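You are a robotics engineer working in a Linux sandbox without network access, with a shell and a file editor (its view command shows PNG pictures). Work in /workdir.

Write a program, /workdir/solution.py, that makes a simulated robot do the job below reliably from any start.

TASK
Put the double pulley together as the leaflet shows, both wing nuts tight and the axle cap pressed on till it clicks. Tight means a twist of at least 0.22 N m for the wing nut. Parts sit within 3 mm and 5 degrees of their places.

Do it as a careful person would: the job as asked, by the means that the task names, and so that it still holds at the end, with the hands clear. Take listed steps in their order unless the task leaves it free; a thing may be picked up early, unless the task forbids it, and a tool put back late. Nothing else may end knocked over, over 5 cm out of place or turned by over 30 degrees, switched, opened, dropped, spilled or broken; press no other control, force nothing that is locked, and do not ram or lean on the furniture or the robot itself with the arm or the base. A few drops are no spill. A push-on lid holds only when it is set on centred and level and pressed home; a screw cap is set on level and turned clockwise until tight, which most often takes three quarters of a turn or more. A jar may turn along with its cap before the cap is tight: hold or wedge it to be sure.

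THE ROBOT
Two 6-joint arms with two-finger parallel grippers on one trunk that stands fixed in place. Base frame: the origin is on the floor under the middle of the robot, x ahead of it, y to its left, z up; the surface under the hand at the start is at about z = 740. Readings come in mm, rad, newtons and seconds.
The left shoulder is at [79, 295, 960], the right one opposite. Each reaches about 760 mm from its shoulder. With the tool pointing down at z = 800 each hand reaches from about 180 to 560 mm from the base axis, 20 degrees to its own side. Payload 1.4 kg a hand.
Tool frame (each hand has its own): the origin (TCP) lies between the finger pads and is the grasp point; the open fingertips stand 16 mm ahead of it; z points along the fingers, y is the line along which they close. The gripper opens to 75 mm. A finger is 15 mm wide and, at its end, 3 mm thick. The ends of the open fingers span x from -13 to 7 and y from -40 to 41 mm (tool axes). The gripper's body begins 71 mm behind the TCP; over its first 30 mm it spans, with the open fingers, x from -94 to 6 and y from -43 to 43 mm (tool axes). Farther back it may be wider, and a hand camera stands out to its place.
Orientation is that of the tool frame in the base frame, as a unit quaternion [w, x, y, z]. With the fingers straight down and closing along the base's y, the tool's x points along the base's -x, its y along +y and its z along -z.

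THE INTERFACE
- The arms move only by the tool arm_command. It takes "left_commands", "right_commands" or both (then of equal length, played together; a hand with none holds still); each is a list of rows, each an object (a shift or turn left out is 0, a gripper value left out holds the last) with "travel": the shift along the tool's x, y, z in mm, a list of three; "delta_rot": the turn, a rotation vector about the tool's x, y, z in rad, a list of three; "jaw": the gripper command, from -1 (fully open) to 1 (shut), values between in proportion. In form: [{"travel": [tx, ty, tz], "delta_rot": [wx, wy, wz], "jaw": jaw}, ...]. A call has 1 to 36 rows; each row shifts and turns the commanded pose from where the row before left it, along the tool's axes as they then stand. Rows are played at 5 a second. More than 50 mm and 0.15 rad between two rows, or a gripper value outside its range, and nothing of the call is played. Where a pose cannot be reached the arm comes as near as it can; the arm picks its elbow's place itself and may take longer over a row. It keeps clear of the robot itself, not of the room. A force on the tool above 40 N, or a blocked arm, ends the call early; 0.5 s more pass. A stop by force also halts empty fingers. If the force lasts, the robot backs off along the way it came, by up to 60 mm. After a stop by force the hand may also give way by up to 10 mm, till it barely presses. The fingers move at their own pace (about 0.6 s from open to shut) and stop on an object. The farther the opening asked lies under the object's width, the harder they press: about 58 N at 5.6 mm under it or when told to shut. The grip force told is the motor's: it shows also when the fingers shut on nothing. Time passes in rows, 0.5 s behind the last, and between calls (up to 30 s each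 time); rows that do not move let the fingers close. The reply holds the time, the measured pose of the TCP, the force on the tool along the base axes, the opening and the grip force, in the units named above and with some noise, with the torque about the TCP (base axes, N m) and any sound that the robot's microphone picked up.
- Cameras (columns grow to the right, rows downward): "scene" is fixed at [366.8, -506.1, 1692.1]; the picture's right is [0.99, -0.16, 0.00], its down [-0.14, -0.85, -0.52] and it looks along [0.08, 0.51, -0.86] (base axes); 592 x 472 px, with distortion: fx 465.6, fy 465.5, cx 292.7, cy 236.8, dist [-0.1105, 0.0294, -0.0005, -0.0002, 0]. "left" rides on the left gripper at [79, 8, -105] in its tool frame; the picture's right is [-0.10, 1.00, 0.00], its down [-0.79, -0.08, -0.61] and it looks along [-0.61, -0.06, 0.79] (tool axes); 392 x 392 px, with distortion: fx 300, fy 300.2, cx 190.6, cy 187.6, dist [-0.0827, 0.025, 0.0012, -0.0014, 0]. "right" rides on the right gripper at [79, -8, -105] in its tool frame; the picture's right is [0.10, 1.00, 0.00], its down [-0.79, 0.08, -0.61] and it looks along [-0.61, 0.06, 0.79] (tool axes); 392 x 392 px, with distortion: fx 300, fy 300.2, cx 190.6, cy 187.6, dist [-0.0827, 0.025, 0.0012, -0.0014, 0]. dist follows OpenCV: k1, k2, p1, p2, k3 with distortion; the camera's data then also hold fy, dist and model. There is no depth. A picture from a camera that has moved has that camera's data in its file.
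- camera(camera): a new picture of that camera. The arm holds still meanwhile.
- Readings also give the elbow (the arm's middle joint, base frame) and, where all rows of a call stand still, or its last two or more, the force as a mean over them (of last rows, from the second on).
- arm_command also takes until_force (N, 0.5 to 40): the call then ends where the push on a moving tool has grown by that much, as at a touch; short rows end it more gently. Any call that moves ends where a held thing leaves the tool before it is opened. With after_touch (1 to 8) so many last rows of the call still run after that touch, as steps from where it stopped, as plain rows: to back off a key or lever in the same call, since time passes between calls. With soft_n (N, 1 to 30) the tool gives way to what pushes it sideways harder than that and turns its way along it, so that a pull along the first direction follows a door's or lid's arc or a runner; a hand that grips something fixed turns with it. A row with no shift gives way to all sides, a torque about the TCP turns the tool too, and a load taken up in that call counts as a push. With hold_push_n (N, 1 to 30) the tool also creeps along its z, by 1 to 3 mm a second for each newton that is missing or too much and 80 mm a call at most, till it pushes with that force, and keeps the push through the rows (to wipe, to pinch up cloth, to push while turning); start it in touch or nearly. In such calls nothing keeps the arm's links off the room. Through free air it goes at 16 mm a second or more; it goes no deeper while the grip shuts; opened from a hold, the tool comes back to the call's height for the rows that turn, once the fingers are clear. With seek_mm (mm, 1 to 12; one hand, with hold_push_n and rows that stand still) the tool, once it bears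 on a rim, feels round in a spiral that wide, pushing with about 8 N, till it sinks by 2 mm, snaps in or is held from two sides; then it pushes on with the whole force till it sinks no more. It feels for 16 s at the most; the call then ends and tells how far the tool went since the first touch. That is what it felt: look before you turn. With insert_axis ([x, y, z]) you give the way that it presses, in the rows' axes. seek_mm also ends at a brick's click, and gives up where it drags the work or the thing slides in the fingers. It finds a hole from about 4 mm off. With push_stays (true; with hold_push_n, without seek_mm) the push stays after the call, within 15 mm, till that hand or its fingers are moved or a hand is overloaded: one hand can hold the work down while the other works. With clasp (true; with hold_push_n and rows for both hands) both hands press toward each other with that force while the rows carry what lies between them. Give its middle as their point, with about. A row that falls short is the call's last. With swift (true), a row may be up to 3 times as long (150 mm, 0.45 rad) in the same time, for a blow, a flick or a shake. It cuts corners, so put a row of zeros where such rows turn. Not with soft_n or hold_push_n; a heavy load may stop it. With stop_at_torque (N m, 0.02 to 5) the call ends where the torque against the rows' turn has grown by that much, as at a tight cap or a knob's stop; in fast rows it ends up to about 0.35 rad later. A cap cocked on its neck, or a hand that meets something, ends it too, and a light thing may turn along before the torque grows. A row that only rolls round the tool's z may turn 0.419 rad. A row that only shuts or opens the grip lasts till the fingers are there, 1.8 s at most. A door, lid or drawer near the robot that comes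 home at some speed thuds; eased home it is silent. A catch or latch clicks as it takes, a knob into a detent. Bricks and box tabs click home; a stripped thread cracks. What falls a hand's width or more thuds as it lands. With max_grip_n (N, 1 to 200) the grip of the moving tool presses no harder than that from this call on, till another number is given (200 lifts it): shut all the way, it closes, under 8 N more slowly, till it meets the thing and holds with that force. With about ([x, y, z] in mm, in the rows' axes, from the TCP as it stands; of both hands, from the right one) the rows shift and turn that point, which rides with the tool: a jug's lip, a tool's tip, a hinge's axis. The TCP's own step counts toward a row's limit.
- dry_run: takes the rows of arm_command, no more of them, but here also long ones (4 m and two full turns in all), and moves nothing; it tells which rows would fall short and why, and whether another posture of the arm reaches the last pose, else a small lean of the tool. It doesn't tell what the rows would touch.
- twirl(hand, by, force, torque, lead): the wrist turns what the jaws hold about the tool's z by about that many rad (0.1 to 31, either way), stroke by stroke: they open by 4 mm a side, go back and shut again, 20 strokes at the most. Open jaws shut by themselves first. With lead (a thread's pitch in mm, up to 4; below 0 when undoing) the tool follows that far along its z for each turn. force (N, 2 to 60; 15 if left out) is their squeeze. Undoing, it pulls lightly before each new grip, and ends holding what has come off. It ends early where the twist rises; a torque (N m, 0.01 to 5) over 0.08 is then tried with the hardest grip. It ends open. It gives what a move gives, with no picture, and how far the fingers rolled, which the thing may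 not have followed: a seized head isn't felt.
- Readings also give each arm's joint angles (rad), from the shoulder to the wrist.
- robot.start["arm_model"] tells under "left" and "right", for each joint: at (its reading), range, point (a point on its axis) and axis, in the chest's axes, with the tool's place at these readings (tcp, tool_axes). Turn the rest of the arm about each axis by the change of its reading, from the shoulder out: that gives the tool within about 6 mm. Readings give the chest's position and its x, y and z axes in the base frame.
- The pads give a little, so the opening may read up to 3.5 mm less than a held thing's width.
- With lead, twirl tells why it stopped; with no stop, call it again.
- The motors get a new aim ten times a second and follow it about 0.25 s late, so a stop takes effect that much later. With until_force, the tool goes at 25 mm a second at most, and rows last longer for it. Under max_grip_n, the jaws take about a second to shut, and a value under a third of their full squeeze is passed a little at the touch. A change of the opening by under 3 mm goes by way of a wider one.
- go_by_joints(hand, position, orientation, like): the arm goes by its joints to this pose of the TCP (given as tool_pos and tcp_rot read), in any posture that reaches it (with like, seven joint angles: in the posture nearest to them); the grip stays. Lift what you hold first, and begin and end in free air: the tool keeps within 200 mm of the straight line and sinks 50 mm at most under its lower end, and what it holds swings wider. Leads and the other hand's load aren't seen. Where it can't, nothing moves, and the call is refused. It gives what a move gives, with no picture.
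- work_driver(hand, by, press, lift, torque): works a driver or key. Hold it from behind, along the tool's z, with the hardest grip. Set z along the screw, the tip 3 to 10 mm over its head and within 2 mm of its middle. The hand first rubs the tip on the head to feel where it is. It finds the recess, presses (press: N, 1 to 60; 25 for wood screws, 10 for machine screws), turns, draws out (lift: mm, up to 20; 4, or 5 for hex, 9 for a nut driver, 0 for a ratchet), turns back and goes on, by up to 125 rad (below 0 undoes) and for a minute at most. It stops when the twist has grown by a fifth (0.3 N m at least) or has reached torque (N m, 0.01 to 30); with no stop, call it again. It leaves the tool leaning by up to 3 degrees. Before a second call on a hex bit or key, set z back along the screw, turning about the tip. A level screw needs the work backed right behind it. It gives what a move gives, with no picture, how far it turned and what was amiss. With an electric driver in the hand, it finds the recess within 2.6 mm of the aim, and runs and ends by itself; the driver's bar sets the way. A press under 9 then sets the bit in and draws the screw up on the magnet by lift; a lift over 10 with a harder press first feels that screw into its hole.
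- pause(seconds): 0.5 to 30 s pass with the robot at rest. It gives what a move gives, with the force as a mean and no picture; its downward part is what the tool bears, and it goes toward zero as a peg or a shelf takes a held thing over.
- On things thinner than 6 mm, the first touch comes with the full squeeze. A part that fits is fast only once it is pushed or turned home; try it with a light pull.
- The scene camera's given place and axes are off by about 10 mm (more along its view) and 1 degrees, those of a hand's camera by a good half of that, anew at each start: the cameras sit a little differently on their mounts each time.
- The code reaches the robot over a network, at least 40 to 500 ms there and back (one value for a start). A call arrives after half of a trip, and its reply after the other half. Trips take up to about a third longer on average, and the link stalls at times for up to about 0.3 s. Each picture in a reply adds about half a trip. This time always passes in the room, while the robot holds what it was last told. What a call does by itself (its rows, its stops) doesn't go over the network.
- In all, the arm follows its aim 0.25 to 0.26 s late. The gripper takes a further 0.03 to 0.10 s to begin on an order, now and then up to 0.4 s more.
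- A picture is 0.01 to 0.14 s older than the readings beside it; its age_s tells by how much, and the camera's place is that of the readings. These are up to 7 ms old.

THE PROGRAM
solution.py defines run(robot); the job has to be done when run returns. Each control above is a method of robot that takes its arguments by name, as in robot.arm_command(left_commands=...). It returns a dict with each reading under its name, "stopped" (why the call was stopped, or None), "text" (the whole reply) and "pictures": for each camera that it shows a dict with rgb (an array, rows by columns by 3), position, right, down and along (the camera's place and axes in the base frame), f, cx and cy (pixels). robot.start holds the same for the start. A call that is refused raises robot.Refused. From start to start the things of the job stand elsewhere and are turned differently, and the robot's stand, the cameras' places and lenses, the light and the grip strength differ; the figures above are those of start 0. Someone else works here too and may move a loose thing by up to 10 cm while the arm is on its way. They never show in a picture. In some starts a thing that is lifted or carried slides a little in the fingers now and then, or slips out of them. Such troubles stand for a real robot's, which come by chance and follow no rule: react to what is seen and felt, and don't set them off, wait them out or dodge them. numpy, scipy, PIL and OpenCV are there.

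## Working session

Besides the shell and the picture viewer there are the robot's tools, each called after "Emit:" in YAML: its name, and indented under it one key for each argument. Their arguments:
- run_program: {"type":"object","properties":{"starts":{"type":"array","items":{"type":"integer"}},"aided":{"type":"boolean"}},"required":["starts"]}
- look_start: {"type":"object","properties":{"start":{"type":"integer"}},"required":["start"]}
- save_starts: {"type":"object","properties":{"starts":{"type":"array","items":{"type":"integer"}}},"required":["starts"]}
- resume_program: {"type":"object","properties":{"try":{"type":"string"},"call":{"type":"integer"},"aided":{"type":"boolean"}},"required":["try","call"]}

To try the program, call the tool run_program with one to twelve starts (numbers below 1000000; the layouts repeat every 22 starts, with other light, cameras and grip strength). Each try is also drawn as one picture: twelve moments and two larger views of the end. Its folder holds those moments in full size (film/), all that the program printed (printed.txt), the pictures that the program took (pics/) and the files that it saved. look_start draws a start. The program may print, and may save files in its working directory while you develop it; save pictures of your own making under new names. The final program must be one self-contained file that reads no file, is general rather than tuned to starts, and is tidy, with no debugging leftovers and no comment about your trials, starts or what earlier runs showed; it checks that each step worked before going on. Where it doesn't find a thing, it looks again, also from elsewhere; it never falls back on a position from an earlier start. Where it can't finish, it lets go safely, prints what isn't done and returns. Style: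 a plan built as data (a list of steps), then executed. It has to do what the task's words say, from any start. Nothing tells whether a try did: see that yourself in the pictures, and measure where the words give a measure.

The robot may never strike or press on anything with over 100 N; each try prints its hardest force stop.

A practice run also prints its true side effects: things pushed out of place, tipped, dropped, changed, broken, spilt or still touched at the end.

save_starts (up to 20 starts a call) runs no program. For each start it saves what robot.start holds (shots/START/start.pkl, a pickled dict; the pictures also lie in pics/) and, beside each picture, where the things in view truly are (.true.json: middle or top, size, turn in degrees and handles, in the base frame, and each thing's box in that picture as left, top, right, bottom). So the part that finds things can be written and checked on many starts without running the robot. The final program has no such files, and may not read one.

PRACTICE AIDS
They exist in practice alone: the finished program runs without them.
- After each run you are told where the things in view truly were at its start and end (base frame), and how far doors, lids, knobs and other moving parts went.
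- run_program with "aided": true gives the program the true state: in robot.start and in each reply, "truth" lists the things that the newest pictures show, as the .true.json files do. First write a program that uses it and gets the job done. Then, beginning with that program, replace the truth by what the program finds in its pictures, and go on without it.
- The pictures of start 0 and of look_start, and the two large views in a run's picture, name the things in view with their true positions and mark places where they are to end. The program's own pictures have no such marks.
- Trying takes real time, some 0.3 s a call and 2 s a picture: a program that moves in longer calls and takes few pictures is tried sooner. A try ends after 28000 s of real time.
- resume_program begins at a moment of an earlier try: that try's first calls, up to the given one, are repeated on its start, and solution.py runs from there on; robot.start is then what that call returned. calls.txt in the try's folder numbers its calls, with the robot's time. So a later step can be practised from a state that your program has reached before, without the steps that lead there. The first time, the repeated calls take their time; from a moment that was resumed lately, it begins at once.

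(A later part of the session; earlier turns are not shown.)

```bash
cd /workdir; cat src/h_fasten.py; cat dev/mk.sh dev/wrap.py dev/hooks.py dev/x5.py dev/x7.py dev/m.py dev/ld.py dev/s8.py
```

```text
# --------------------------------------------------------------------------- nuts and cap

STACK_TOP, NUT_START = 40.0, 47.0       # levels of the cheek plate's face and of a nut that is just set on
TIGHT = 0.35                            # N m
WING_ROOM = 52.0                        # opening at which the fingers pass round the wings


class Assembly(Handling):
    """Adds the skills that fasten the pulley."""

    def on_post(self, post, level=0.0):
        return self.pulley.pose([post * POST_SPACING, 0, level])

    def see_nut(self, arm, post):
        """The level of the nut on a post and the bearing of its wings."""
        view = arm.look()
        self.refit(view, self.pulley, rise=1.5)

        def fit(level, wings):
            return fit_outline([view], SHAPES["wing nut"], Pose(self.on_post(post, level), spin(2, wings)), 0.5, 6 * DEG)

        level, wings = max(product(np.arange(STACK_TOP, NUT_START + 1), np.arange(0, 180, 12) * DEG), key=lambda guess: fit(*guess)[1])
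        pose, strength = fit(level, wings)
        if strength < GOOD_FIT:
            raise Lost("the wing nut is not on its post")
        return level, pose.yaw

    def start_nut(self, post):
        """Sets a wing nut on a post and turns it into the thread."""
        part = self.nearest("wing nut")
        grasp = self.take(part)
        arm = grasp.arm
        turn = arm.bearing_of(self.on_post(post)) + 70 * DEG - grasp.tool_for(self.pulley.pose).heading
        seat = Pose([post * POST_SPACING, 0, NUT_START], spin(2, turn))
        self.find_post(part, grasp, seat, POST_TOP[post])
        start = Pose(*arm.true_tool(joints_for(arm.base, arm.aim)))
        arm.move([arm.as_read(Pose(start.p, spin(2, -angle) @ start.R)) for angle in np.linspace(0, 150, 20)[1:] * DEG])
        arm.shift(4 * UP)
        self.let_go(grasp)
        self.see_nut(arm, post)
        self.loose.remove(part)

    def hold_ring(self, arm, end):
        """Grips the eye plate's ring at one end, leaning well out of the other hand's way."""
        ring = max(self.pulley.fitted, key=lambda solid: end * solid.circles[:, 0].mean() * (not solid.hole))
        (x, radius), inward = ring.circles[0], self.pulley.pose.yaw + (np.pi if end > 0 else 0)
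        tips, obstacles = self.pulley.pose([x - 4 * end, 0, ring.bottom - 7]), self.obstacles(self.pulley)
        poses = [Pose(tips, attitude(inward, lean * DEG)) @ Pose([0, 0, -TIP]) for lean in (50, 47, 44, 41)]
        pose = min(poses, key=lambda pose: grasp_cost(arm, pose, 2 * radius, 2 * radius + 24, obstacles))
        arm.fly(pose + 40 * UP, 2 * radius + 24)
        for height in (12, 0):
            arm.steer(pose + height * UP)
        arm.set_jaws(0)
        if abs(arm.opening - 2 * radius + 1) > 4:
            raise Lost("the fingers did not close on the eye plate's ring")

    def tighten(self, post):
        """Turns a wing nut down and tight, stroke by stroke, while the other hand holds the pulley."""
        arm = self.arms[int(self.on_post(post)[1] < self.on_post(-post)[1])]
        holder, ahead = self.other(arm), arm.bearing_of(self.on_post(post))
        holder.park()
        arm.fly(Pose(self.on_post(post, STACK_TOP + TIP + HOVER), attitude(0.0)), WING_ROOM)
        self.refit(arm.look(), self.pulley, rise=1.5)
        self.hold_ring(holder, -post)
        level, wings = self.see_nut(arm, post)
        centre = self.on_post(post, STACK_TOP + 4 + TIP)
        start, end = ahead + 10 * DEG + wrapped(wings - ahead - 10 * DEG, np.pi), ahead - 90 * DEG
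        arm.go(Pose(centre + 25 * UP, attitude(start)))
        arm.steer(Pose(centre, attitude(start)))
        for stroke in range(16):
            near = level - 0.625 * (stroke + 1) < STACK_TOP + 0.8
            if not arm.twist(centre, start, end, 0, 0.14 if near else 0.3, stop_at_torque=TIGHT):
                break
            start = arm.pose.heading + np.pi
            arm.twist(centre, end, start, WING_ROOM, 0.4)
        EXPERIMENT(self, arm, holder, centre)
        arm.set_jaws(WING_ROOM)
        arm.shift(HOVER * UP, travel=12)
        self.see_nut(arm, post)
        holder.set_jaws(holder.opening + 24)
        arm.rise()
        holder.park()
#!/bin/bash
cd /workdir
cat src/*.py dev/wrap.py dev/hooks.py $1 > solution.py; python -m pyflakes solution.py 2>/dev/null | grep -v "imported but unused\|redefinition"; python -m py_compile solution.py


# ---- development wrapper
import pickle, time, os, sys, traceback
np.set_printoptions(precision=2, suppress=True, linewidth=220)
class Logged:
    def __init__(s, robot):
        s.r = robot; s.start = robot.start; s.Refused = robot.Refused; s.n = 0
        s.f = open('log.pkl', 'wb'); pickle.dump(('start', None, robot.start), s.f); s.truth = robot.start.get('truth'); s.time = 0
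    def __getattr__(s, name):
        def call(**k):
            r = getattr(s.r, name)(**k); s.n += 1; s.truth = r.get('truth', s.truth); s.time = r.get('time', s.time)
            pickle.dump((name, k, r), s.f); s.f.flush(); return r
        return call

START=int(os.getcwd().split('start')[-1].split('_')[0])
KIND={'pulley frame':'frame','brass spacer':'spacer','pulley wheel':'wheel','axle cap':'cap','wing nut':'wing nut','eye plate':'eye plate','cheek plate':'cheek plate'}
TRACE=open('trace.txt','w'); ROBOT=None
def tr(*a): print(f'[{ROBOT.n} {ROBOT.time:.0f}s]',*a,file=TRACE,flush=True)
def truepose(t):
    p=Pose(at_height(t['centre'],t['foot_top_z'][0]),spin(2,t['yaw']*DEG))
    return p@Pose([7.5,0,0]) if t['name']=='eye plate' else p
def _overlay(v,solids,pose,covers,name,k=2):
    im=cv2.resize(v.rgb,None,fx=k,fy=k,interpolation=cv2.INTER_CUBIC); P,N=visible_edges(v,solids,pose,covers)
    for u in (v.pixels(P)+.5)*k-.5: cv2.circle(im,(int(u[0]*16),int(u[1]*16)),14,(0,255,0),-1,cv2.LINE_AA,4)
    cv2.imwrite(name+'.jpg',im[:,:,::-1],[1,85])
_fit=fit_outline; os.makedirs('ov',exist_ok=True)
def fit_outline(views,solids,pose,reach=4.0,turn=0.0,rise=0.0,covers=()):
    p,s=_fit(views,solids,pose,reach,turn,rise,covers)
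    kind=[k for k,v in SHAPES.items() if v[0] is solids[0] and v[1:2]==solids[1:2] and (len(v)==len(solids) or k=='frame')]; kind=kind[0] if kind else '?'
    if sys._getframe(1).f_code.co_name!='best_fit' and reach not in(4,0.5): tr('   fit',kind,p.p,'%.1f'%np.degrees(p.yaw),'d',p.p-pose.p,'%.1f'%np.degrees(wrapped(p.yaw-pose.yaw)),'s=%.2f'%s)
    if len(views)==1 and sys._getframe(1).f_code.co_name!='best_fit' and reach not in(4,0.5): _overlay(views[0],solids,p,covers,f'ov/{ROBOT.n:04d}_{kind.replace(" ","")}')
    return p,s
_play=Arm.play
def _p(a,aims,opening=None,**o):
    try: return _play(a,aims,opening,**o)
    finally:
        r=a.reply; P=a.pose
        tr('     ',a.name[0],sys._getframe(3).f_code.co_name,len(aims),P.p,'h%.1f'%np.degrees(P.heading),'lag',a.read_pose().p-a.aim.p,'F',a.force,'Mz',r[a.name+'_moment'][2],'w',a.opening,(r['stopped'] or '')[:110],[l[:200] for l in r['text'].split('\n') if 'sound' in l.lower() or 'click' in l or 'reach' in l or 'heard' in l] or '')
Arm.play=_p
def traced(cls,*names):
    for n in names:
        def w(f=getattr(cls,n),n=n):
            def g(s,*a,**k):
                tr(n,*[x.kind if isinstance(x,Part) else f'{x.arm.name} held {x.held.p} lean {np.degrees(np.arccos(-x.held.R[2,2])):.0f} cost {x.cost:.2f}' if isinstance(x,Grasp) else x for x in a if not isinstance(x,(Pose,View,Arm)) and not callable(x)])
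                return f(s,*a,**k)
            return g
        setattr(cls,n,w())
def _pp(p): return (p.kind,p.pose.p,p.pose.R,[(x.circles,x.bottom,x.top,x.hole) for x in p.fitted])
def save(job,name):
    d=dict(name=name,parts=[_pp(p) for p in [job.pulley]+job.loose],trays=[(t.pose.p,t.pose.R) for t in job.trays],arms=[(a.scores,a.aim.p,a.aim.R,a.reading_bias,a.parked,a.wood) for a in job.arms])
    pickle.dump(d,open(f'ck_{ROBOT.n}.pkl','wb')); tr('CHECKPOINT',name)
def load(job,path):
    d=pickle.load(open(glob.glob('/workdir/runs/'+path)[0],'rb'))
    job.pulley,*job.loose=[Part(k,Pose(p,R),[Solid(*x) for x in f]) for k,p,R,f in d['parts']]; job.trays=[Tray(Pose(p,R)) for p,R in d['trays']]; job.surveys=1
    for a,(sc,p,R,b,pk,w) in zip(job.arms,d['arms']): a.set_errors(sc); a.aim=Pose(p,R); a.reading_bias=b; a.parked=pk; a.wood=w
import glob
traced(Handling,'pick_up','put_down','line_up','slip_on','find_post','slide_down','check_seated')
def run(robot):
    global ROBOT
    ROBOT=robot=Logged(robot); job=Handling(robot); job.survey(); save(job,'survey')
    tr(*[f'{p.kind} {p.pose.p} {np.degrees(p.pose.yaw):.0f}\n' for p in [job.pulley]+job.loose]); print(len(job.loose),'loose')
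    job.set_out_frame(); save(job,'frame')
    for kind,post,level in[('spacer',-1,4),('spacer',1,4),('wheel',0,4),('eye plate',0,18),('spacer',-1,22),('spacer',1,22),('wheel',0,22),('cheek plate',0,36)]:
        try: job.slip_on(kind,post,level); save(job,kind)
        except Trouble as e: print(kind,level,ROBOT.n,repr(e)); return
    for a in job.arms: a.park()
    save(job,'end'); print('end',ROBOT.n)
traced(Assembly,'pick_up','put_down','line_up','find_post','start_nut','tighten','hold_ring')
def tt(): tr('TRUTH',[(t['name'][:6],t['centre'],t['yaw'],t['foot_top_z']) for t in ROBOT.truth or [] if t['name'] in('wing nut','pulley frame','axle cap') and apart(t['centre'],WORK_SPOT)<100])
def peek(arm,name):
    v=arm.look(); cv2.imwrite(f'ov/{ROBOT.n:04d}_{name}.jpg',cv2.resize(v.rgb,None,fx=2,fy=2,interpolation=cv2.INTER_CUBIC)[:,:,::-1]); tt()
_sn=Assembly.see_nut
def see_nut(s,a,p):
    r=_sn(s,a,p); tr('NUT',r[0],np.degrees(r[1])); tt(); return r
Assembly.see_nut=see_nut
def EXPERIMENT(job,arm,holder,centre):
    def st(): tr('STATE',np.degrees(arm.pose.heading),np.degrees(arm.read_pose().heading-arm.aim.heading),arm.reply[arm.name+'_moment'],holder.name,arm.reply[holder.name+'_force'],arm.reply[holder.name+'_moment'],arm.reply['text'][:60]); 
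    st(); peek(arm,'stop'); arm.move([arm.aim]*2); st()
    for k in range(8):
        if arm.torque>0.6 or arm.room(arm.pose)<0.05: break
        arm.shift(np.zeros(3),turn=-3*DEG*UP); st()
    peek(arm,'more')
    arm.shift(np.zeros(3),turn=rotation_vector(arm.read_pose().R@arm.aim.R.T)); st()
def run(robot):
    global ROBOT
    ROBOT=robot=Logged(robot); job=Assembly(robot); load(job,'013_start4/ck_356.pkl')
    def go(f,*a):
        try: f(*a); save(job,f.__name__)
        except Exception as e: tr('FAILED',traceback.format_exc()); print('failed',f.__name__); return True
    def cap():
        part=job.nearest('cap'); grasp=job.take(part); arm=grasp.arm
        seat=Pose([0,0,40],spin(2,job.seat_turn(part,grasp,0,40)))
        over=lambda gap: grasp.tool_for(job.pulley.pose@Pose(at_height(seat.p,48+gap),seat.R))
        arm.fly(over(26))
        for k in range(4):
            job.line_up(part,grasp,over,np.zeros(3)); arm.shift(-(arm.pose.p[2]-over(-8).p[2])*UP,travel=2.5); gap=arm.pose.p[2]-over(0).p[2]; tr('GAP',arm.pose.p-over(0).p); peek(arm,'tap')
            if gap<-2 or k==3: break
            arm.shift(24*UP)
        for k in range(7):
            arm.shift(-5*UP,travel=2.6); tr('GAP',arm.pose.p-over(0).p,arm.reply['text'][-150:])
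        peek(arm,'pressed'); arm.shift(36*UP,travel=6) if 0 else arm.shift((arm.lag()+1)*UP); job.let_go(grasp); peek(arm,'capfree')
    go(job.start_nut,-1) or go(job.tighten,-1); 
    for a in job.arms: a.set_jaws(max(40,a.opening+20)); a.rise()
    go(cap)
    for a in job.arms: a.park()
import sys,glob,cv2,numpy as np
sys.path.insert(0,'/workdir/dev'); from mont import montage
# usage: m.py cols scale crop(x0,y0,x1,y1 fractions or -) files...
cols,scale,crop=int(sys.argv[1]),float(sys.argv[2]),sys.argv[3]; fs=sys.argv[4:]; ims=[]
for f in fs:
    im=cv2.imread(f)[:,:,::-1]
    if crop!='-':
        a=np.array(list(map(float,crop.split(','))))*np.array(im.shape[1::-1]*2); a=a.astype(int); im=im[a[1]:a[3],a[0]:a[2]]
    ims.append(im)
montage(ims,'/workdir/tmp/a.png',cols,scale,[f.split('/')[-1][:18] for f in fs])
import sys,glob,pickle,json,os
sys.path.insert(0,'/workdir/dev')
for _f in sorted(glob.glob('/workdir/src/*.py')): exec(compile(open(_f).read(),_f,'exec'))
from mont import montage
np.set_printoptions(precision=2,suppress=True,linewidth=220)
def readlog(run):
    L=[]
    with open(f'/workdir/runs/{run}/log.pkl','rb') as f:
        while True:
            try: L.append(pickle.load(f))
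            except EOFError: return L
class Fake:
    def __init__(s,start): s.start=start
    def camera(s,camera): return s.next
def loadviews(run):
    L=readlog(run); r=Fake(L[0][2]); arms={n:Arm(r,n) for n in('left','right')}; V=[]; truth=list(L[0][2].get('truth',[]))
    for i,(n,k,x) in enumerate(L[1:]):
        for t in x.get('truth',[]):
            if not any(u['name']==t['name'] and u['centre']==t['centre'] for u in truth): truth.append(t)
        if n=='camera':
            if k['camera']=='scene': continue
            r.next=x; v=arms[k['camera']].look(); v.call=i+1; v.truth=x.get('truth'); V.append(v)
        elif 'left_tool_pos' in x:
            for a in arms.values(): a.reply=x
    for a in arms.values():
        W=[v for v in V if v.arm is a]
        if W: a.wood=wood_colour(W)
    return arms,V,truth
def marks(truth):
    M=[]
    for t in truth:
        c=np.array(t['centre']); foot,top=t['foot_top_z']; u=direction(t['yaw']*DEG); n=t['name']
        if n=='brass spacer': M.append(('spacer',at_height(c,top)))
        if n=='pulley wheel': M.append(('wheel',at_height(c,top)))
        if n=='wing nut': M.append(('nut',at_height(c,foot+11)))
        if n=='axle cap': M.append(('cap',at_height(c,top)))
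        if n=='cheek plate': M+=[('cheek',at_height(c+s*u,top)) for s in(-50,0,50)]
        if n=='eye plate': M+=[('eye',at_height(c+(s+7.5)*u,top)) for s in(-50,0,50)]+[('ring',at_height(c+81.5*u,top))]
    return M
RUNS=[os.path.basename(p) for p in sorted(glob.glob('/workdir/runs/007_*'))]
def calibrated(run):
    arms,V,truth=loadviews(run); sc,off=pickle.load(open('/workdir/tmp/scores.pkl','rb'))[run]
    for a,s in zip(arms.values(),sc): a.set_errors(s)
    for v in V: v.relocate()
    return arms,V,truth
def rgbat(v,P): return v.sample(P)
def overlay(v,solids,pose,covers=(),k=3,pad=14,col=(0,255,0)):
    P,N=visible_edges(v,solids,pose,covers); uv=v.pixels(P); lo=np.maximum(uv.min(0)-pad,0).astype(int); hi=np.minimum(uv.max(0)+pad,392).astype(int)
    im=cv2.resize(v.rgb[lo[1]:hi[1],lo[0]:hi[0]],None,fx=k,fy=k,interpolation=cv2.INTER_CUBIC)
    for u in (uv-lo+.5)*k-.5: cv2.circle(im,(int(u[0]*16),int(u[1]*16)),14,col,-1,cv2.LINE_AA,4)
    return im
KIND={'pulley frame':'frame','brass spacer':'spacer','pulley wheel':'wheel','axle cap':'cap','wing nut':'wing nut','eye plate':'eye plate','cheek plate':'cheek plate'}
def truepose(t):
    p=Pose(at_height(t['centre'],t['foot_top_z'][0]),spin(2,t['yaw']*DEG))
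    return p@Pose([7.5,0,0]) if t['name']=='eye plate' else p
exec(open('/workdir/dev/ld.py').read())
def surveyed(run):
    if run.startswith('007'): return calibrated(run)
    arms,V,truth=loadviews(run); V=V[:44]; d=pickle.load(open(sorted(glob.glob(f'runs/{run}/ck_*.pkl'),key=lambda f:int(f.split('_')[-1][:-4]))[0],'rb'))
    for a,x in zip(arms.values(),d['arms']): a.set_errors(x[0]); a.wood=x[5]
    for v in V: v.relocate()
    return arms,V,truth
if __name__=='__main__':
  for run in (RUNS+['013_start2','013_start4','013_start7','013_start9'])[int(sys.argv[1])::2]:
    arms,V,truth=surveyed(run); T=TableMap(V); parts=[Part(KIND[t['name']],truepose(t)) for t in truth if t['name'] in KIND and t['name']!='axle cap']
    cap=[t['centre'] for t in truth if t['name']=='axle cap'][0]; out=[]
    around = np.percentile([np.roll(T.light, o, (0, 1)) for o in ring_offsets(9)], 30, axis=0); L=cv2.GaussianBlur(T.light,(0,0),2)
    for i,g in enumerate(T.cap_guesses(parts)[:14]):
        at=tuple(((g.p-T.grid[0,0])[:2]/2).round().astype(int)); 
        worth=np.array([np.divide(*v.steepness(g.p))*v.shows(Part('cap',g).outline()).mean()**2 for v in V]); p,s=fit_outline([V[worth.argmax()]],SHAPES['cap'],g,4)
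        if apart(g.p,cap)<10 or s>0.4: out.append(f"{'*' if apart(g.p,cap)<10 else ''}#{i} {g.p[:2].astype(int)} d{around[at]-L[at]:.2f} L{L[at]:.1f} s{s:.2f}")
    print(run,*out,sep=' | ',flush=True)
```

```bash
cd /workdir; ls runs; ls runs/015*; tail -60 runs/015*/trace.txt | cut -c1-230; ls start0/pics; cat runs/013_start4/trace.txt | grep -n "CHECK"
```

```text
003_start4
004_start0
005_start1
005_start16
005_start8
006_start1
007_start0
007_start10
007_start11
007_start12
007_start13
007_start2
007_start3
007_start4
007_start5
007_start6
007_start7
007_start9
008_start10
009_start4
010_start4
011_start7
012_start2
012_start4
012_start7
013_start2
013_start4
013_start7
013_start9
014_start4
015_start4
calls.txt
ck_25.pkl
ck_77.pkl
film
film.png
log.pkl
ov
pics
printed.txt
solution.py
trace.txt
left_tcp_rot
[65 859s]       r EXPERIMENT 2 [274.1  -36.39 798.54] h-42.3 lag [0.3  1.13 1.03] F [ 2.  -0.7  0.2] Mz 0.25 w 14.0  
[65 859s] STATE -42.302627736582885 2.738873291023709 [0.04, 0.15, 0.25] left [-0.5, 0.1, 0.2] [-0.02, 0.01, -0.25] time: 859.2
left_tool_pos: [295.5, 95.6, 761.6]
left_tcp_rot
[66 860s]       r EXPERIMENT 2 [274.26 -36.14 798.54] h-45.4 lag [0.5  1.33 1.13] F [ 1.5 -0.6  0.9] Mz 0.32 w 14.0  
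[66 860s] STATE -45.38964832795275 2.6479189994482026 [0.07, 0.1, 0.32] left [0.0, 0.7, 0.3] [-0.02, 0.02, -0.26] time: 860.5
left_tool_pos: [295.6, 95.6, 761.6]
left_tcp_rot
[67 862s]       r EXPERIMENT 2 [274.21 -36.12 798.28] h-48.4 lag [0.5  1.33 1.03] F [ 0.7 -0.4  1.6] Mz 0.33 w 14.0  
[67 862s] STATE -48.41533204800854 2.6156432110935293 [-0.09, 0.21, 0.33] left [-0.3, 1.7, 0.7] [-0.01, 0.03, -0.42] time: 861.8
left_tool_pos: [295.7, 95.4, 761.7]
left_tcp_rot
[68 863s]       r EXPERIMENT 2 [273.71 -35.63 798.24] h-51.3 lag [0.   1.83 1.13] F [ 1.  -1.2  2.6] Mz 0.31 w 14.0  
[68 863s] STATE -51.332478732483835 2.6931034347039935 [0.1, 0.06, 0.31] left [-0.1, 0.5, 0.2] [0.0, 0.13, -0.27] time: 863.1
left_tool_pos: [295.8, 95.3, 761.7]
left_tcp_rot
[69 863s] TRUTH [('pulley', [286.0, 10.0, 767.0], 83.0, [740.0, 793.0]), ('wing n', [279.0, -39.0, 790.0], -30.0, [780.0, 800.0])]
[70 865s]       r EXPERIMENT 2 [274.32 -36.07 798.28] h-51.3 lag [0.65 1.35 1.17] F [1.3 1.3 0.2] Mz 0.02 w 14.0  
[70 865s] STATE -51.336606025435046 -0.004682166294228308 [-0.11, 0.26, 0.02] left [-0.9, 0.7, 1.0] [0.08, -0.1, -0.15] time: 865.0
left_tool_pos: [295.8, 95.3, 761.8]
left_tcp_rot
[71 867s]       r tighten 2 [273.74 -36.69 798.41] h-51.4 lag [0.05 0.75 1.27] F [ 0.2  0.9 -0.1] Mz -0.03 w 52.0  
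[72 868s]       r tighten 4 [273.41 -37.44 826.85] h-51.3 lag [-0.25 -0.35 -2.43] F [ 0.2 -0.2  0.4] Mz 0.0 w 52.0  
[73 868s]    fit frame [285.48   9.48 740.6 ] 83.4 d [-2.57 -0.09 -0.7 ] -1.5 s=0.53
[73 868s] NUT 40.0 151.78242138840795
[73 868s] TRUTH [('pulley', [286.0, 10.0, 766.0], 83.0, [740.0, 792.0]), ('wing n', [280.0, -39.0, 790.0], -29.0, [779.0, 800.0])]
[74 871s]       l tighten 2 [292.15  98.35 762.25] h-96.0 lag [-2.72  0.14 -0.61] F [ 0.3  0.2 -0.2] Mz -0.02 w 65.0  
[75 873s]       r rise 3 [272.48 -37.32 847.6 ] h-51.2 lag [-0.84  0.12 -2.4 ] F [ 0.1  0.4 -0.2] Mz -0.01 w 52.0  
[76 875s]       l rise 6 [288.88  99.6  845.91] h-96.3 lag [-3.28  1.22 -4.07] F [-0.5  0.5  0.1] Mz 0.02 w 65.0  
[77 881s]       l fly 28 [251.73 490.64 921.25] h44.4 lag [ 0.83 -0.26  1.22] F [ 0.   0.3 -0.2] Mz 0.0 w 75.0  
[77 881s] CHECKPOINT g
[78 883s]       l run 2 [251.63 490.54 921.15] h44.4 lag [ 0.73 -0.36  1.12] F [0.6 0.3 0.4] Mz 0.04 w 75.0  
[79 885s]       r run 2 [273.35 -37.48 849.01] h-51.3 lag [ 0.06 -0.08 -1.  ] F [-0.3 -0.4 -1.1] Mz -0.01 w 72.0  
[79 885s] pick_up cap right held [ 0.  0. 16.] lean 0 cost 0.34
[80 886s]       l fly 3 [251.63 490.54 920.85] h44.4 lag [ 0.73 -0.36  0.82] F [0.3 0.1 1.1] Mz 0.0 w 75.0  
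[82 897s]       r fly 42 [ 167.7  -619.87  791.13] h-71.2 lag [ 1.   -2.11  3.23] F [-0.5  0.1  1.3] Mz -0.02 w 36.0  
[83 897s]    fit cap [ 169.25 -614.3   740.  ] 0.0 d [2.5  3.45 0.  ] 0.0 s=0.27
[83 897s]    fit cap [ 149.8 -618.7  740. ] 0.0 d [-0.35  0.9   0.  ] 0.0 s=0.33
[83 897s] FAILED Traceback (most recent call last):
  File "solution.py", line 1480, in go
    try: f(*a); save(job,f.__name__)
         ~^^^^
  File "solution.py", line 1483, in cap
    part=job.nearest('cap'); grasp=job.take(part); arm=grasp.arm
                                   ~~~~~~~~^^^^^^
  File "solution.py", line 1211, in take
    if self.pick_up(part, found[0]):
       ~~~~~~~~~~~~^^^^^^^^^^^^^^^^
  File "solution.py", line 1448, in g
    return f(s,*a,**k)
  File "solution.py", line 1148, in pick_up
    self.refit(arm.look(), part)
    ~~~~~~~~~~^^^^^^^^^^^^^^^^^^
  File "solution.py", line 1135, in refit
    raise Lost(f"the {part.kind} is not where it was")
<run_path>.Lost: the cap is not where it was

[84 899s]       r rise 5 [ 168.7  -619.07  847.52] h-71.2 lag [ 0.95  0.62 -2.58] F [-0.2 -0.6 -0.2] Mz -0.03 w 36.0  
[85 902s]       r fly 10 [ 251.23 -492.5   922.01] h-45.3 lag [ 0.25 -1.65  2.02] F [ 0.  -0.5  1. ] Mz -0.01 w 75.0  
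000_left.json
000_left.png
000_right.json
000_right.png
000_scene.json
000_scene.png
47:[90 150s] CHECKPOINT survey
80:[107 216s] CHECKPOINT frame
115:[132 267s] CHECKPOINT spacer
176:[179 346s] CHECKPOINT spacer
229:[216 408s] CHECKPOINT wheel
265:[243 461s] CHECKPOINT eye plate
299:[267 507s] CHECKPOINT spacer
345:[300 565s] CHECKPOINT spacer
381:[325 612s] CHECKPOINT wheel
421:[354 671s] CHECKPOINT cheek plate
424:[356 680s] CHECKPOINT end
```

View /workdir/start0/pics/000_scene.png

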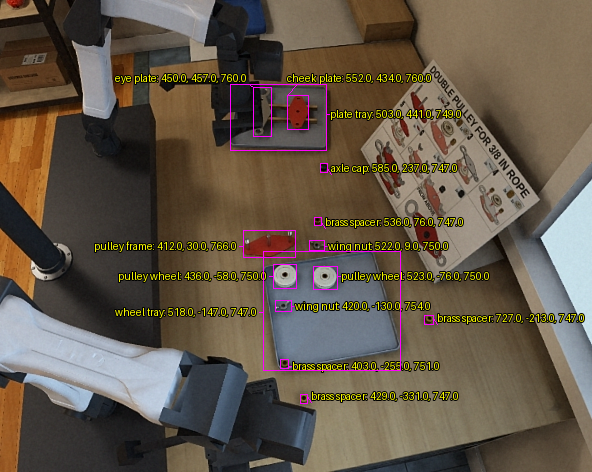

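```bash
cd /workdir; head -95 runs/015*/trace.txt | cut -c1-200; cat runs/015_start4/printed.txt | tail -20
```

```text
[0 0s] start_nut -1
[0 0s] pick_up wing nut right held [ 0.74 -0.   16.61] lean 6 cost 0.77
[1 687s]       r fly 30 [517.78 -96.33 792.79] h59.6 lag [0.3  0.19 4.31] F [-0.1  0.8  0.3] Mz -0.01 w 34.1  
[2 687s]    fit wing nut [517.89 -94.57 740.  ] 58.4 d [-0.15  1.05  0.  ] -1.6 s=0.53
[3 689s]       r steer 4 [517.02 -95.57 771.4 ] h58.8 lag [-0.08  0.02  3.08] F [-2.6 -2.   0.7] Mz 0.03 w 34.1  
[4 691s]       r steer 2 [517.99 -95.51 762.76] h58.4 lag [ 0.55 -0.07  3.25] F [ 0.4 -0.1  0.1] Mz 0.02 w 34.1  
[5 692s]       r touch_down 3 [517.91 -94.93 758.79] h58.6 lag [0.45 0.53 3.25] F [ 1.5 -0.4 -0.6] Mz 0.0 w 34.1  
[6 694s]       r touch_down 3 [518.3  -94.66 756.84] h58.5 lag [0.85 0.83 5.35] F [-0.7 -0.5  1.8] Mz 0.02 w 34.1  
[7 695s]       r touch_down 3 [518.4  -94.56 756.64] h58.5 lag [0.95 0.93 9.15] F [0.8 0.  3.3] Mz 0.01 w 34.1  
[8 697s]       r pick_up 2 [517.6  -94.45 756.57] h58.6 lag [0.15 1.03 9.05] F [ 0.3 -0.1  2.9] Mz 0.0 w 14.9  
[8 697s] find_post wing nut right held [ 1.67  0.   16.44] lean 6 cost 0.77 52.0
[9 699s]       r rise 7 [518.14 -94.21 848.99] h58.7 lag [ 0.56  0.26 -0.96] F [-3.4 -1.7 -1. ] Mz 0.0 w 14.8  
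[10 702s]       r fly 13 [286.99 -38.83 834.91] h-241.4 lag [-0.15 -0.47 -0.47] F [-0.8 -0.3  0.2] Mz -0.04 w 14.8  
[10 702s] line_up wing nut right held [ 1.67  0.   16.44] lean 6 cost 0.77 [0. 0. 0.]
[11 704s]       r steer 3 [287.89 -36.89 822.23] h-240.9 lag [0.65 0.99 0.53] F [ 0.3 -0.5  0.1] Mz -0.03 w 14.8  
[12 704s]    fit wing nut [287.71 -36.68 805.79] 118.9 d [-0.2  -0.05  0.  ] 0.0 s=0.57
[12 704s]    fit frame [287.1   11.15 740.3 ] 88.7 d [-1.06 -0.5  -0.5 ] -0.0 s=0.53
[13 706s]       r steer 2 [285.73 -39.31 814.9 ] h-240.7 lag [0.17 0.53 0.66] F [-0.6 -0.6  0.3] Mz -0.03 w 14.8  
[14 707s]       r steer 2 [285.   -39.76 810.1 ] h-240.8 lag [-1.11 -0.42 -0.64] F [ 0.  -0.3  0.1] Mz 0.02 w 14.8  
[15 707s]    fit wing nut [285.1  -39.81 794.08] 119.0 d [0.05 0.1  0.  ] 0.0 s=0.58
[15 707s]    fit frame [286.98  10.68 741.6 ] 88.9 d [-0.12 -0.47  1.3 ] 0.3 s=0.54
[16 709s]       r steer 2 [286.06 -40.33 810.44] h-240.9 lag [-1.22 -1.38 -0.29] F [-0.8 -0.5  0.3] Mz -0.01 w 14.8  
[17 709s]    fit wing nut [286.18 -40.47 794.07] 118.8 d [ 0.1 -0.2  0. ] 0.0 s=0.57
[17 709s]    fit frame [288.08  10.13 741.6 ] 88.7 d [ 1.1  -0.55  0.  ] -0.2 s=0.56
[18 711s]       r steer 2 [287.23 -39.81 809.71] h-240.7 lag [-0.98 -1.43 -0.95] F [ 0.7 -0.3  0.4] Mz 0.05 w 14.8  
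[19 711s]    fit wing nut [287.11 -39.64 793.38] 119.1 d [0. 0. 0.] 0.0 s=0.56
[19 711s]    fit frame [287.99  10.48 741.2 ] 88.7 d [-0.09  0.35 -0.4 ] 0.0 s=0.55
[20 714s]       r find_post 5 [288.03 -39.54 805.88] h-240.7 lag [-0.16 -1.14  3.25] F [-1.5  0.1  2. ] Mz 0.02 w 14.8  
[21 719s]       r g 20 [284.13 -39.77 804.97] h-29.6 lag [-4.06 -1.39  2.23] F [ 0.2 -0.5  2.2] Mz 0.03 w 14.8  
[22 720s]       r start_nut 2 [284.03 -39.66 805.37] h-29.8 lag [-4.16 -1.29 -1.37] F [ 0.4 -1.2  1.6] Mz 0.06 w 14.8  
[23 722s]       r let_go 2 [284.92 -39.57 805.54] h-30.4 lag [-3.26 -1.19 -1.17] F [ 0.8 -1.   0.2] Mz 0.01 w 27.8  
[24 723s]       r let_go 4 [285.79 -37.32 834.82] h-30.5 lag [-2.36  0.81 -3.87] F [ 0.8 -0.4 -0.2] Mz 0.03 w 27.8  
[25 723s]    fit frame [288.49  10.02 740.2 ] 85.3 d [ 0.5  -0.47 -1.  ] -3.4 s=0.53
[25 723s] NUT 47.0 149.87210914298583
[25 723s] TRUTH [('pulley', [289.0, 11.0, 766.0], 86.0, [740.0, 792.0]), ('wing n', [285.0, -39.0, 797.0], -31.0, [787.0, 807.0])]
[25 723s] CHECKPOINT g
[25 723s] tighten -1
[26 726s]       r rise 2 [284.42 -36.17 847.18] h-30.7 lag [-1.44  1.25 -2.82] F [-0.2 -0.4  0.7] Mz 0.03 w 27.8  
[27 729s]       r fly 8 [283.49 -38.77 829.07] h-0.3 lag [-0.98  1.18  0.96] F [-0.3 -0.7  1.1] Mz -0.01 w 51.8  
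[28 729s]    fit frame [288.05   9.51 741.5 ] 85.1 d [-0.45 -0.5   1.3 ] -0.2 s=0.56
[28 729s] hold_ring 1
[29 737s]       l fly 29 [294.96 101.2  803.98] h-94.6 lag [-0.74  1.78  1.19] F [-0.3  0.2  0.6] Mz 0.04 w 65.9  
[30 738s]       l steer 4 [297.25  98.93 773.52] h-94.6 lag [ 0.83  1.23 -0.06] F [-0.3 -0.4 -0.3] Mz -0.02 w 65.9  
[31 740s]       l steer 3 [294.27  99.14 762.85] h-95.3 lag [-0.62  0.94 -0.01] F [-0.5  1.3  0.6] Mz -0.01 w 65.9  
[32 742s]       l hold_ring 2 [293.14  99.56 761.55] h-95.1 lag [-1.72  1.34 -1.31] F [-1.4  0.5  1. ] Mz 0.04 w 41.0  
[33 742s]    fit frame [288.05   9.57 741.3 ] 84.9 d [-0.    0.06 -0.2 ] -0.2 s=0.57
[33 742s] NUT 46.0 148.646530971583
[33 742s] TRUTH [('pulley', [289.0, 11.0, 766.0], 86.0, [740.0, 792.0]), ('wing n', [285.0, -39.0, 797.0], -31.0, [787.0, 807.0])]
[34 750s]       r tighten 27 [283.58 -40.08 823.41] h-211.8 lag [-0.1   0.18 -2.99] F [1.4 0.7 0.2] Mz -0.01 w 51.8  
[35 751s]       r steer 4 [284.43 -38.87 805.13] h-211.4 lag [0.7  1.54 0.95] F [0.7 0.8 0.5] Mz 0.01 w 51.8  
[36 756s]       r g 14 [282.43 -40.18 803.25] h-40.4 lag [-1.22  0.05  1.88] F [ 0.  -2.4  1.6] Mz 0.07 w 14.8  
[37 758s]       r g 10 [285.07 -40.77 799.03] h-220.8 lag [ 1.41 -0.53 -2.34] F [ 1.9  1.  -1.2] Mz -0.02 w 51.8  
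[38 764s]       r g 13 [280.79 -39.38 798.96] h-39.1 lag [-2.92  0.95 -2.42] F [-0.6 -1.1  0.3] Mz 0.14 w 14.9  
[39 767s]       r g 10 [284.58 -41.77 798.87] h-219.2 lag [ 0.9  -1.52 -2.48] F [-1.  -0.1 -0.1] Mz 0.01 w 51.8  
[40 771s]       r g 13 [279.91 -38.58 798.95] h-40.2 lag [-3.82  1.75 -2.42] F [ 1.4  0.5 -0.1] Mz 0.04 w 14.8  
[41 774s]       r g 10 [283.97 -41.59 798.62] h-220.7 lag [ 0.31 -1.33 -2.75] F [ 0.5  0.5 -0.5] Mz 0.0 w 51.8  
[42 778s]       r g 13 [279.52 -38.68 798.48] h-39.9 lag [-4.22  1.65 -2.92] F [-0.6  0.  -0.2] Mz 0.05 w 14.8  
[43 781s]       r g 10 [284.5 -41.5 798.6] h-220.5 lag [ 0.81 -1.22 -2.75] F [ 0.6 -0.3 -0.3] Mz -0.01 w 51.8  
[44 785s]       r g 13 [278.63 -38.01 798.33] h-39.5 lag [-5.12  2.35 -3.02] F [-0.7  1.3  0.9] Mz 0.06 w 14.8  
[45 788s]       r g 10 [285.98 -42.46 799.02] h-220.2 lag [ 2.3  -2.22 -2.37] F [ 0.6  1.4 -0.3] Mz -0.06 w 51.8  
[46 793s]       r g 13 [278.92 -38.78 798.17] h-39.2 lag [-4.82  1.55 -3.22] F [ 0.4  0.7 -1. ] Mz 0.09 w 14.6  
[47 796s]       r g 10 [284.26 -42.07 798.7 ] h-219.7 lag [ 0.6  -1.82 -2.68] F [ 0.6 -0.6  0.5] Mz 0.01 w 51.6  
[48 800s]       r g 13 [277.66 -37.61 798.27] h-39.6 lag [-6.12  2.75 -3.12] F [-0.3  0.4  0.2] Mz 0.06 w 14.0  
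[49 803s]       r g 10 [284.55 -40.97 798.79] h-220.1 lag [ 0.9  -0.72 -2.57] F [0.5 0.4 0.4] Mz 0.01 w 52.0  
[50 807s]       r g 13 [278.84 -38.29 798.47] h-39.6 lag [-4.92  2.05 -2.92] F [1.  0.5 0.2] Mz 0.03 w 14.2  
[51 810s]       r g 10 [284.01 -41.99 798.63] h-220.1 lag [ 0.3  -1.72 -2.77] F [0.3 0.2 0. ] Mz -0.01 w 52.1  
[52 817s]       r g 25 [277.75 -38.21 798.46] h-39.5 lag [-6.02  2.15 -2.92] F [-0.3 -0.4  0.3] Mz 0.07 w 14.2  
[53 821s]       r g 10 [283.91 -41.9  798.5 ] h-219.9 lag [ 0.2  -1.62 -2.87] F [0.4 0.3 0. ] Mz 0.0 w 52.1  
[54 828s]       r g 25 [278.05 -38.22 798.26] h-39.3 lag [-5.72  2.15 -3.12] F [ 0.5 -0.5  0. ] Mz 0.09 w 14.0  
[55 832s]       r g 10 [283.15 -41.22 798.51] h-219.7 lag [-0.6  -0.92 -2.87] F [0.6 1.5 0.3] Mz -0.02 w 52.0  
[56 839s]       r g 25 [278.82 -38.8  798.25] h-39.6 lag [-4.92  1.55 -3.12] F [ 1.3  0.5 -0.6] Mz 0.1 w 14.2  
[57 842s]       r g 10 [284.43 -42.39 798.91] h-219.7 lag [ 0.7  -2.12 -2.47] F [ 0.1  0.3 -0.3] Mz 0.04 w 52.1  
[58 851s]       r g 25 [274.   -37.6  798.06] h-30.1 lag [0. 0. 0.] F [ 0.2 -0.3  0.1] Mz 0.01 w 14.0 stopped in row 24 (right hand): the torque grew by the amount asked; the commanded pose is now the
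[58 851s] STATE -30.05895384478528 0.0 [-0.09, 0.12, 0.01] left [-0.2, -0.1, 0.8] [0.02, 0.09, -0.01] time: 850.8
left_tool_pos: [295.3, 95.7, 761.5]
left_tcp_rot
[59 851s] TRUTH [('pulley', [286.0, 10.0, 766.0], 83.0, [740.0, 792.0]), ('wing n', [280.0, -39.0, 790.0], -9.0, [779.0, 800.0])]
[60 853s]       r tighten 3 [274.29 -37.66 798.09] h-30.2 lag [ 0.3  -0.07  0.03] F [ 0.3  0.  -0.3] Mz 0.03 w 14.0  
[60 853s] STATE -30.200277427458783 -0.14143692020994542 [0.0, 0.07, 0.03] left [0.0, 0.6, 0.1] [-0.02, 0.07, -0.05] time: 852.8
left_tool_pos: [295.3, 95.7, 761.5]
left_tcp_rot
[61 854s]       r EXPERIMENT 2 [274.36 -37.66 798.22] h-31.1 lag [ 0.4  -0.07  0.23] F [1.9 1.2 0.6] Mz 0.17 w 14.0  
[61 854s] STATE -31.143453734990374 1.9145212791566009 [-0.1, 0.16, 0.17] left [0.6, 0.2, 2.1] [0.08, 0.05, -0.24] time: 854.1
left_tool_pos: [295.4, 95.6, 761.6]
left_tcp_rot
[62 855s]       r EXPERIMENT 2 [274.32 -37.55 798.23] h-33.3 lag [0.4  0.03 0.33] F [0.3 0.4 1.1] Mz 0.23 w 14.0  
[62 855s] STATE -33.3135447245944 2.741275217911593 [0.02, 0.09, 0.23] left [0.9, 1.0, 0.2] [0.03, 0.1, -0.2] time: 855.4
left_tool_pos: [295.4, 95.6, 761.6]
left_tcp_rot
[63 857s]       r EXPERIMENT 2 [274.07 -37.02 798.29] h-36.7 lag [0.2  0.53 0.53] F [ 0.9 -0.8  1. ] Mz 0.27 w 14.0  
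[63 857s] STATE -36.68510427846112 2.36513971633863 [-0.01, 0.15, 0.27] left [0.9, 0.7, 0.2] [0.02, 0.05, -0.23] time: 856.7
left_tool_pos: [295.5, 95.6, 761.6]
left_tcp_rot
[64 858s]       r EXPERIMENT 2 [274.15 -36.7  798.52] h-39.1 lag [0.3  0.83 0.83] F [ 1.  -0.6 -0.1] Mz 0.25 w 14.0  
[64 858s] STATE -39.11167037416602 2.9354870721975037 [0.1, 0.07, 0.25] left [1.9, -0.3, 1.0] [-0.03, 0.04, -0.22] time: 858.0
failed cap
```

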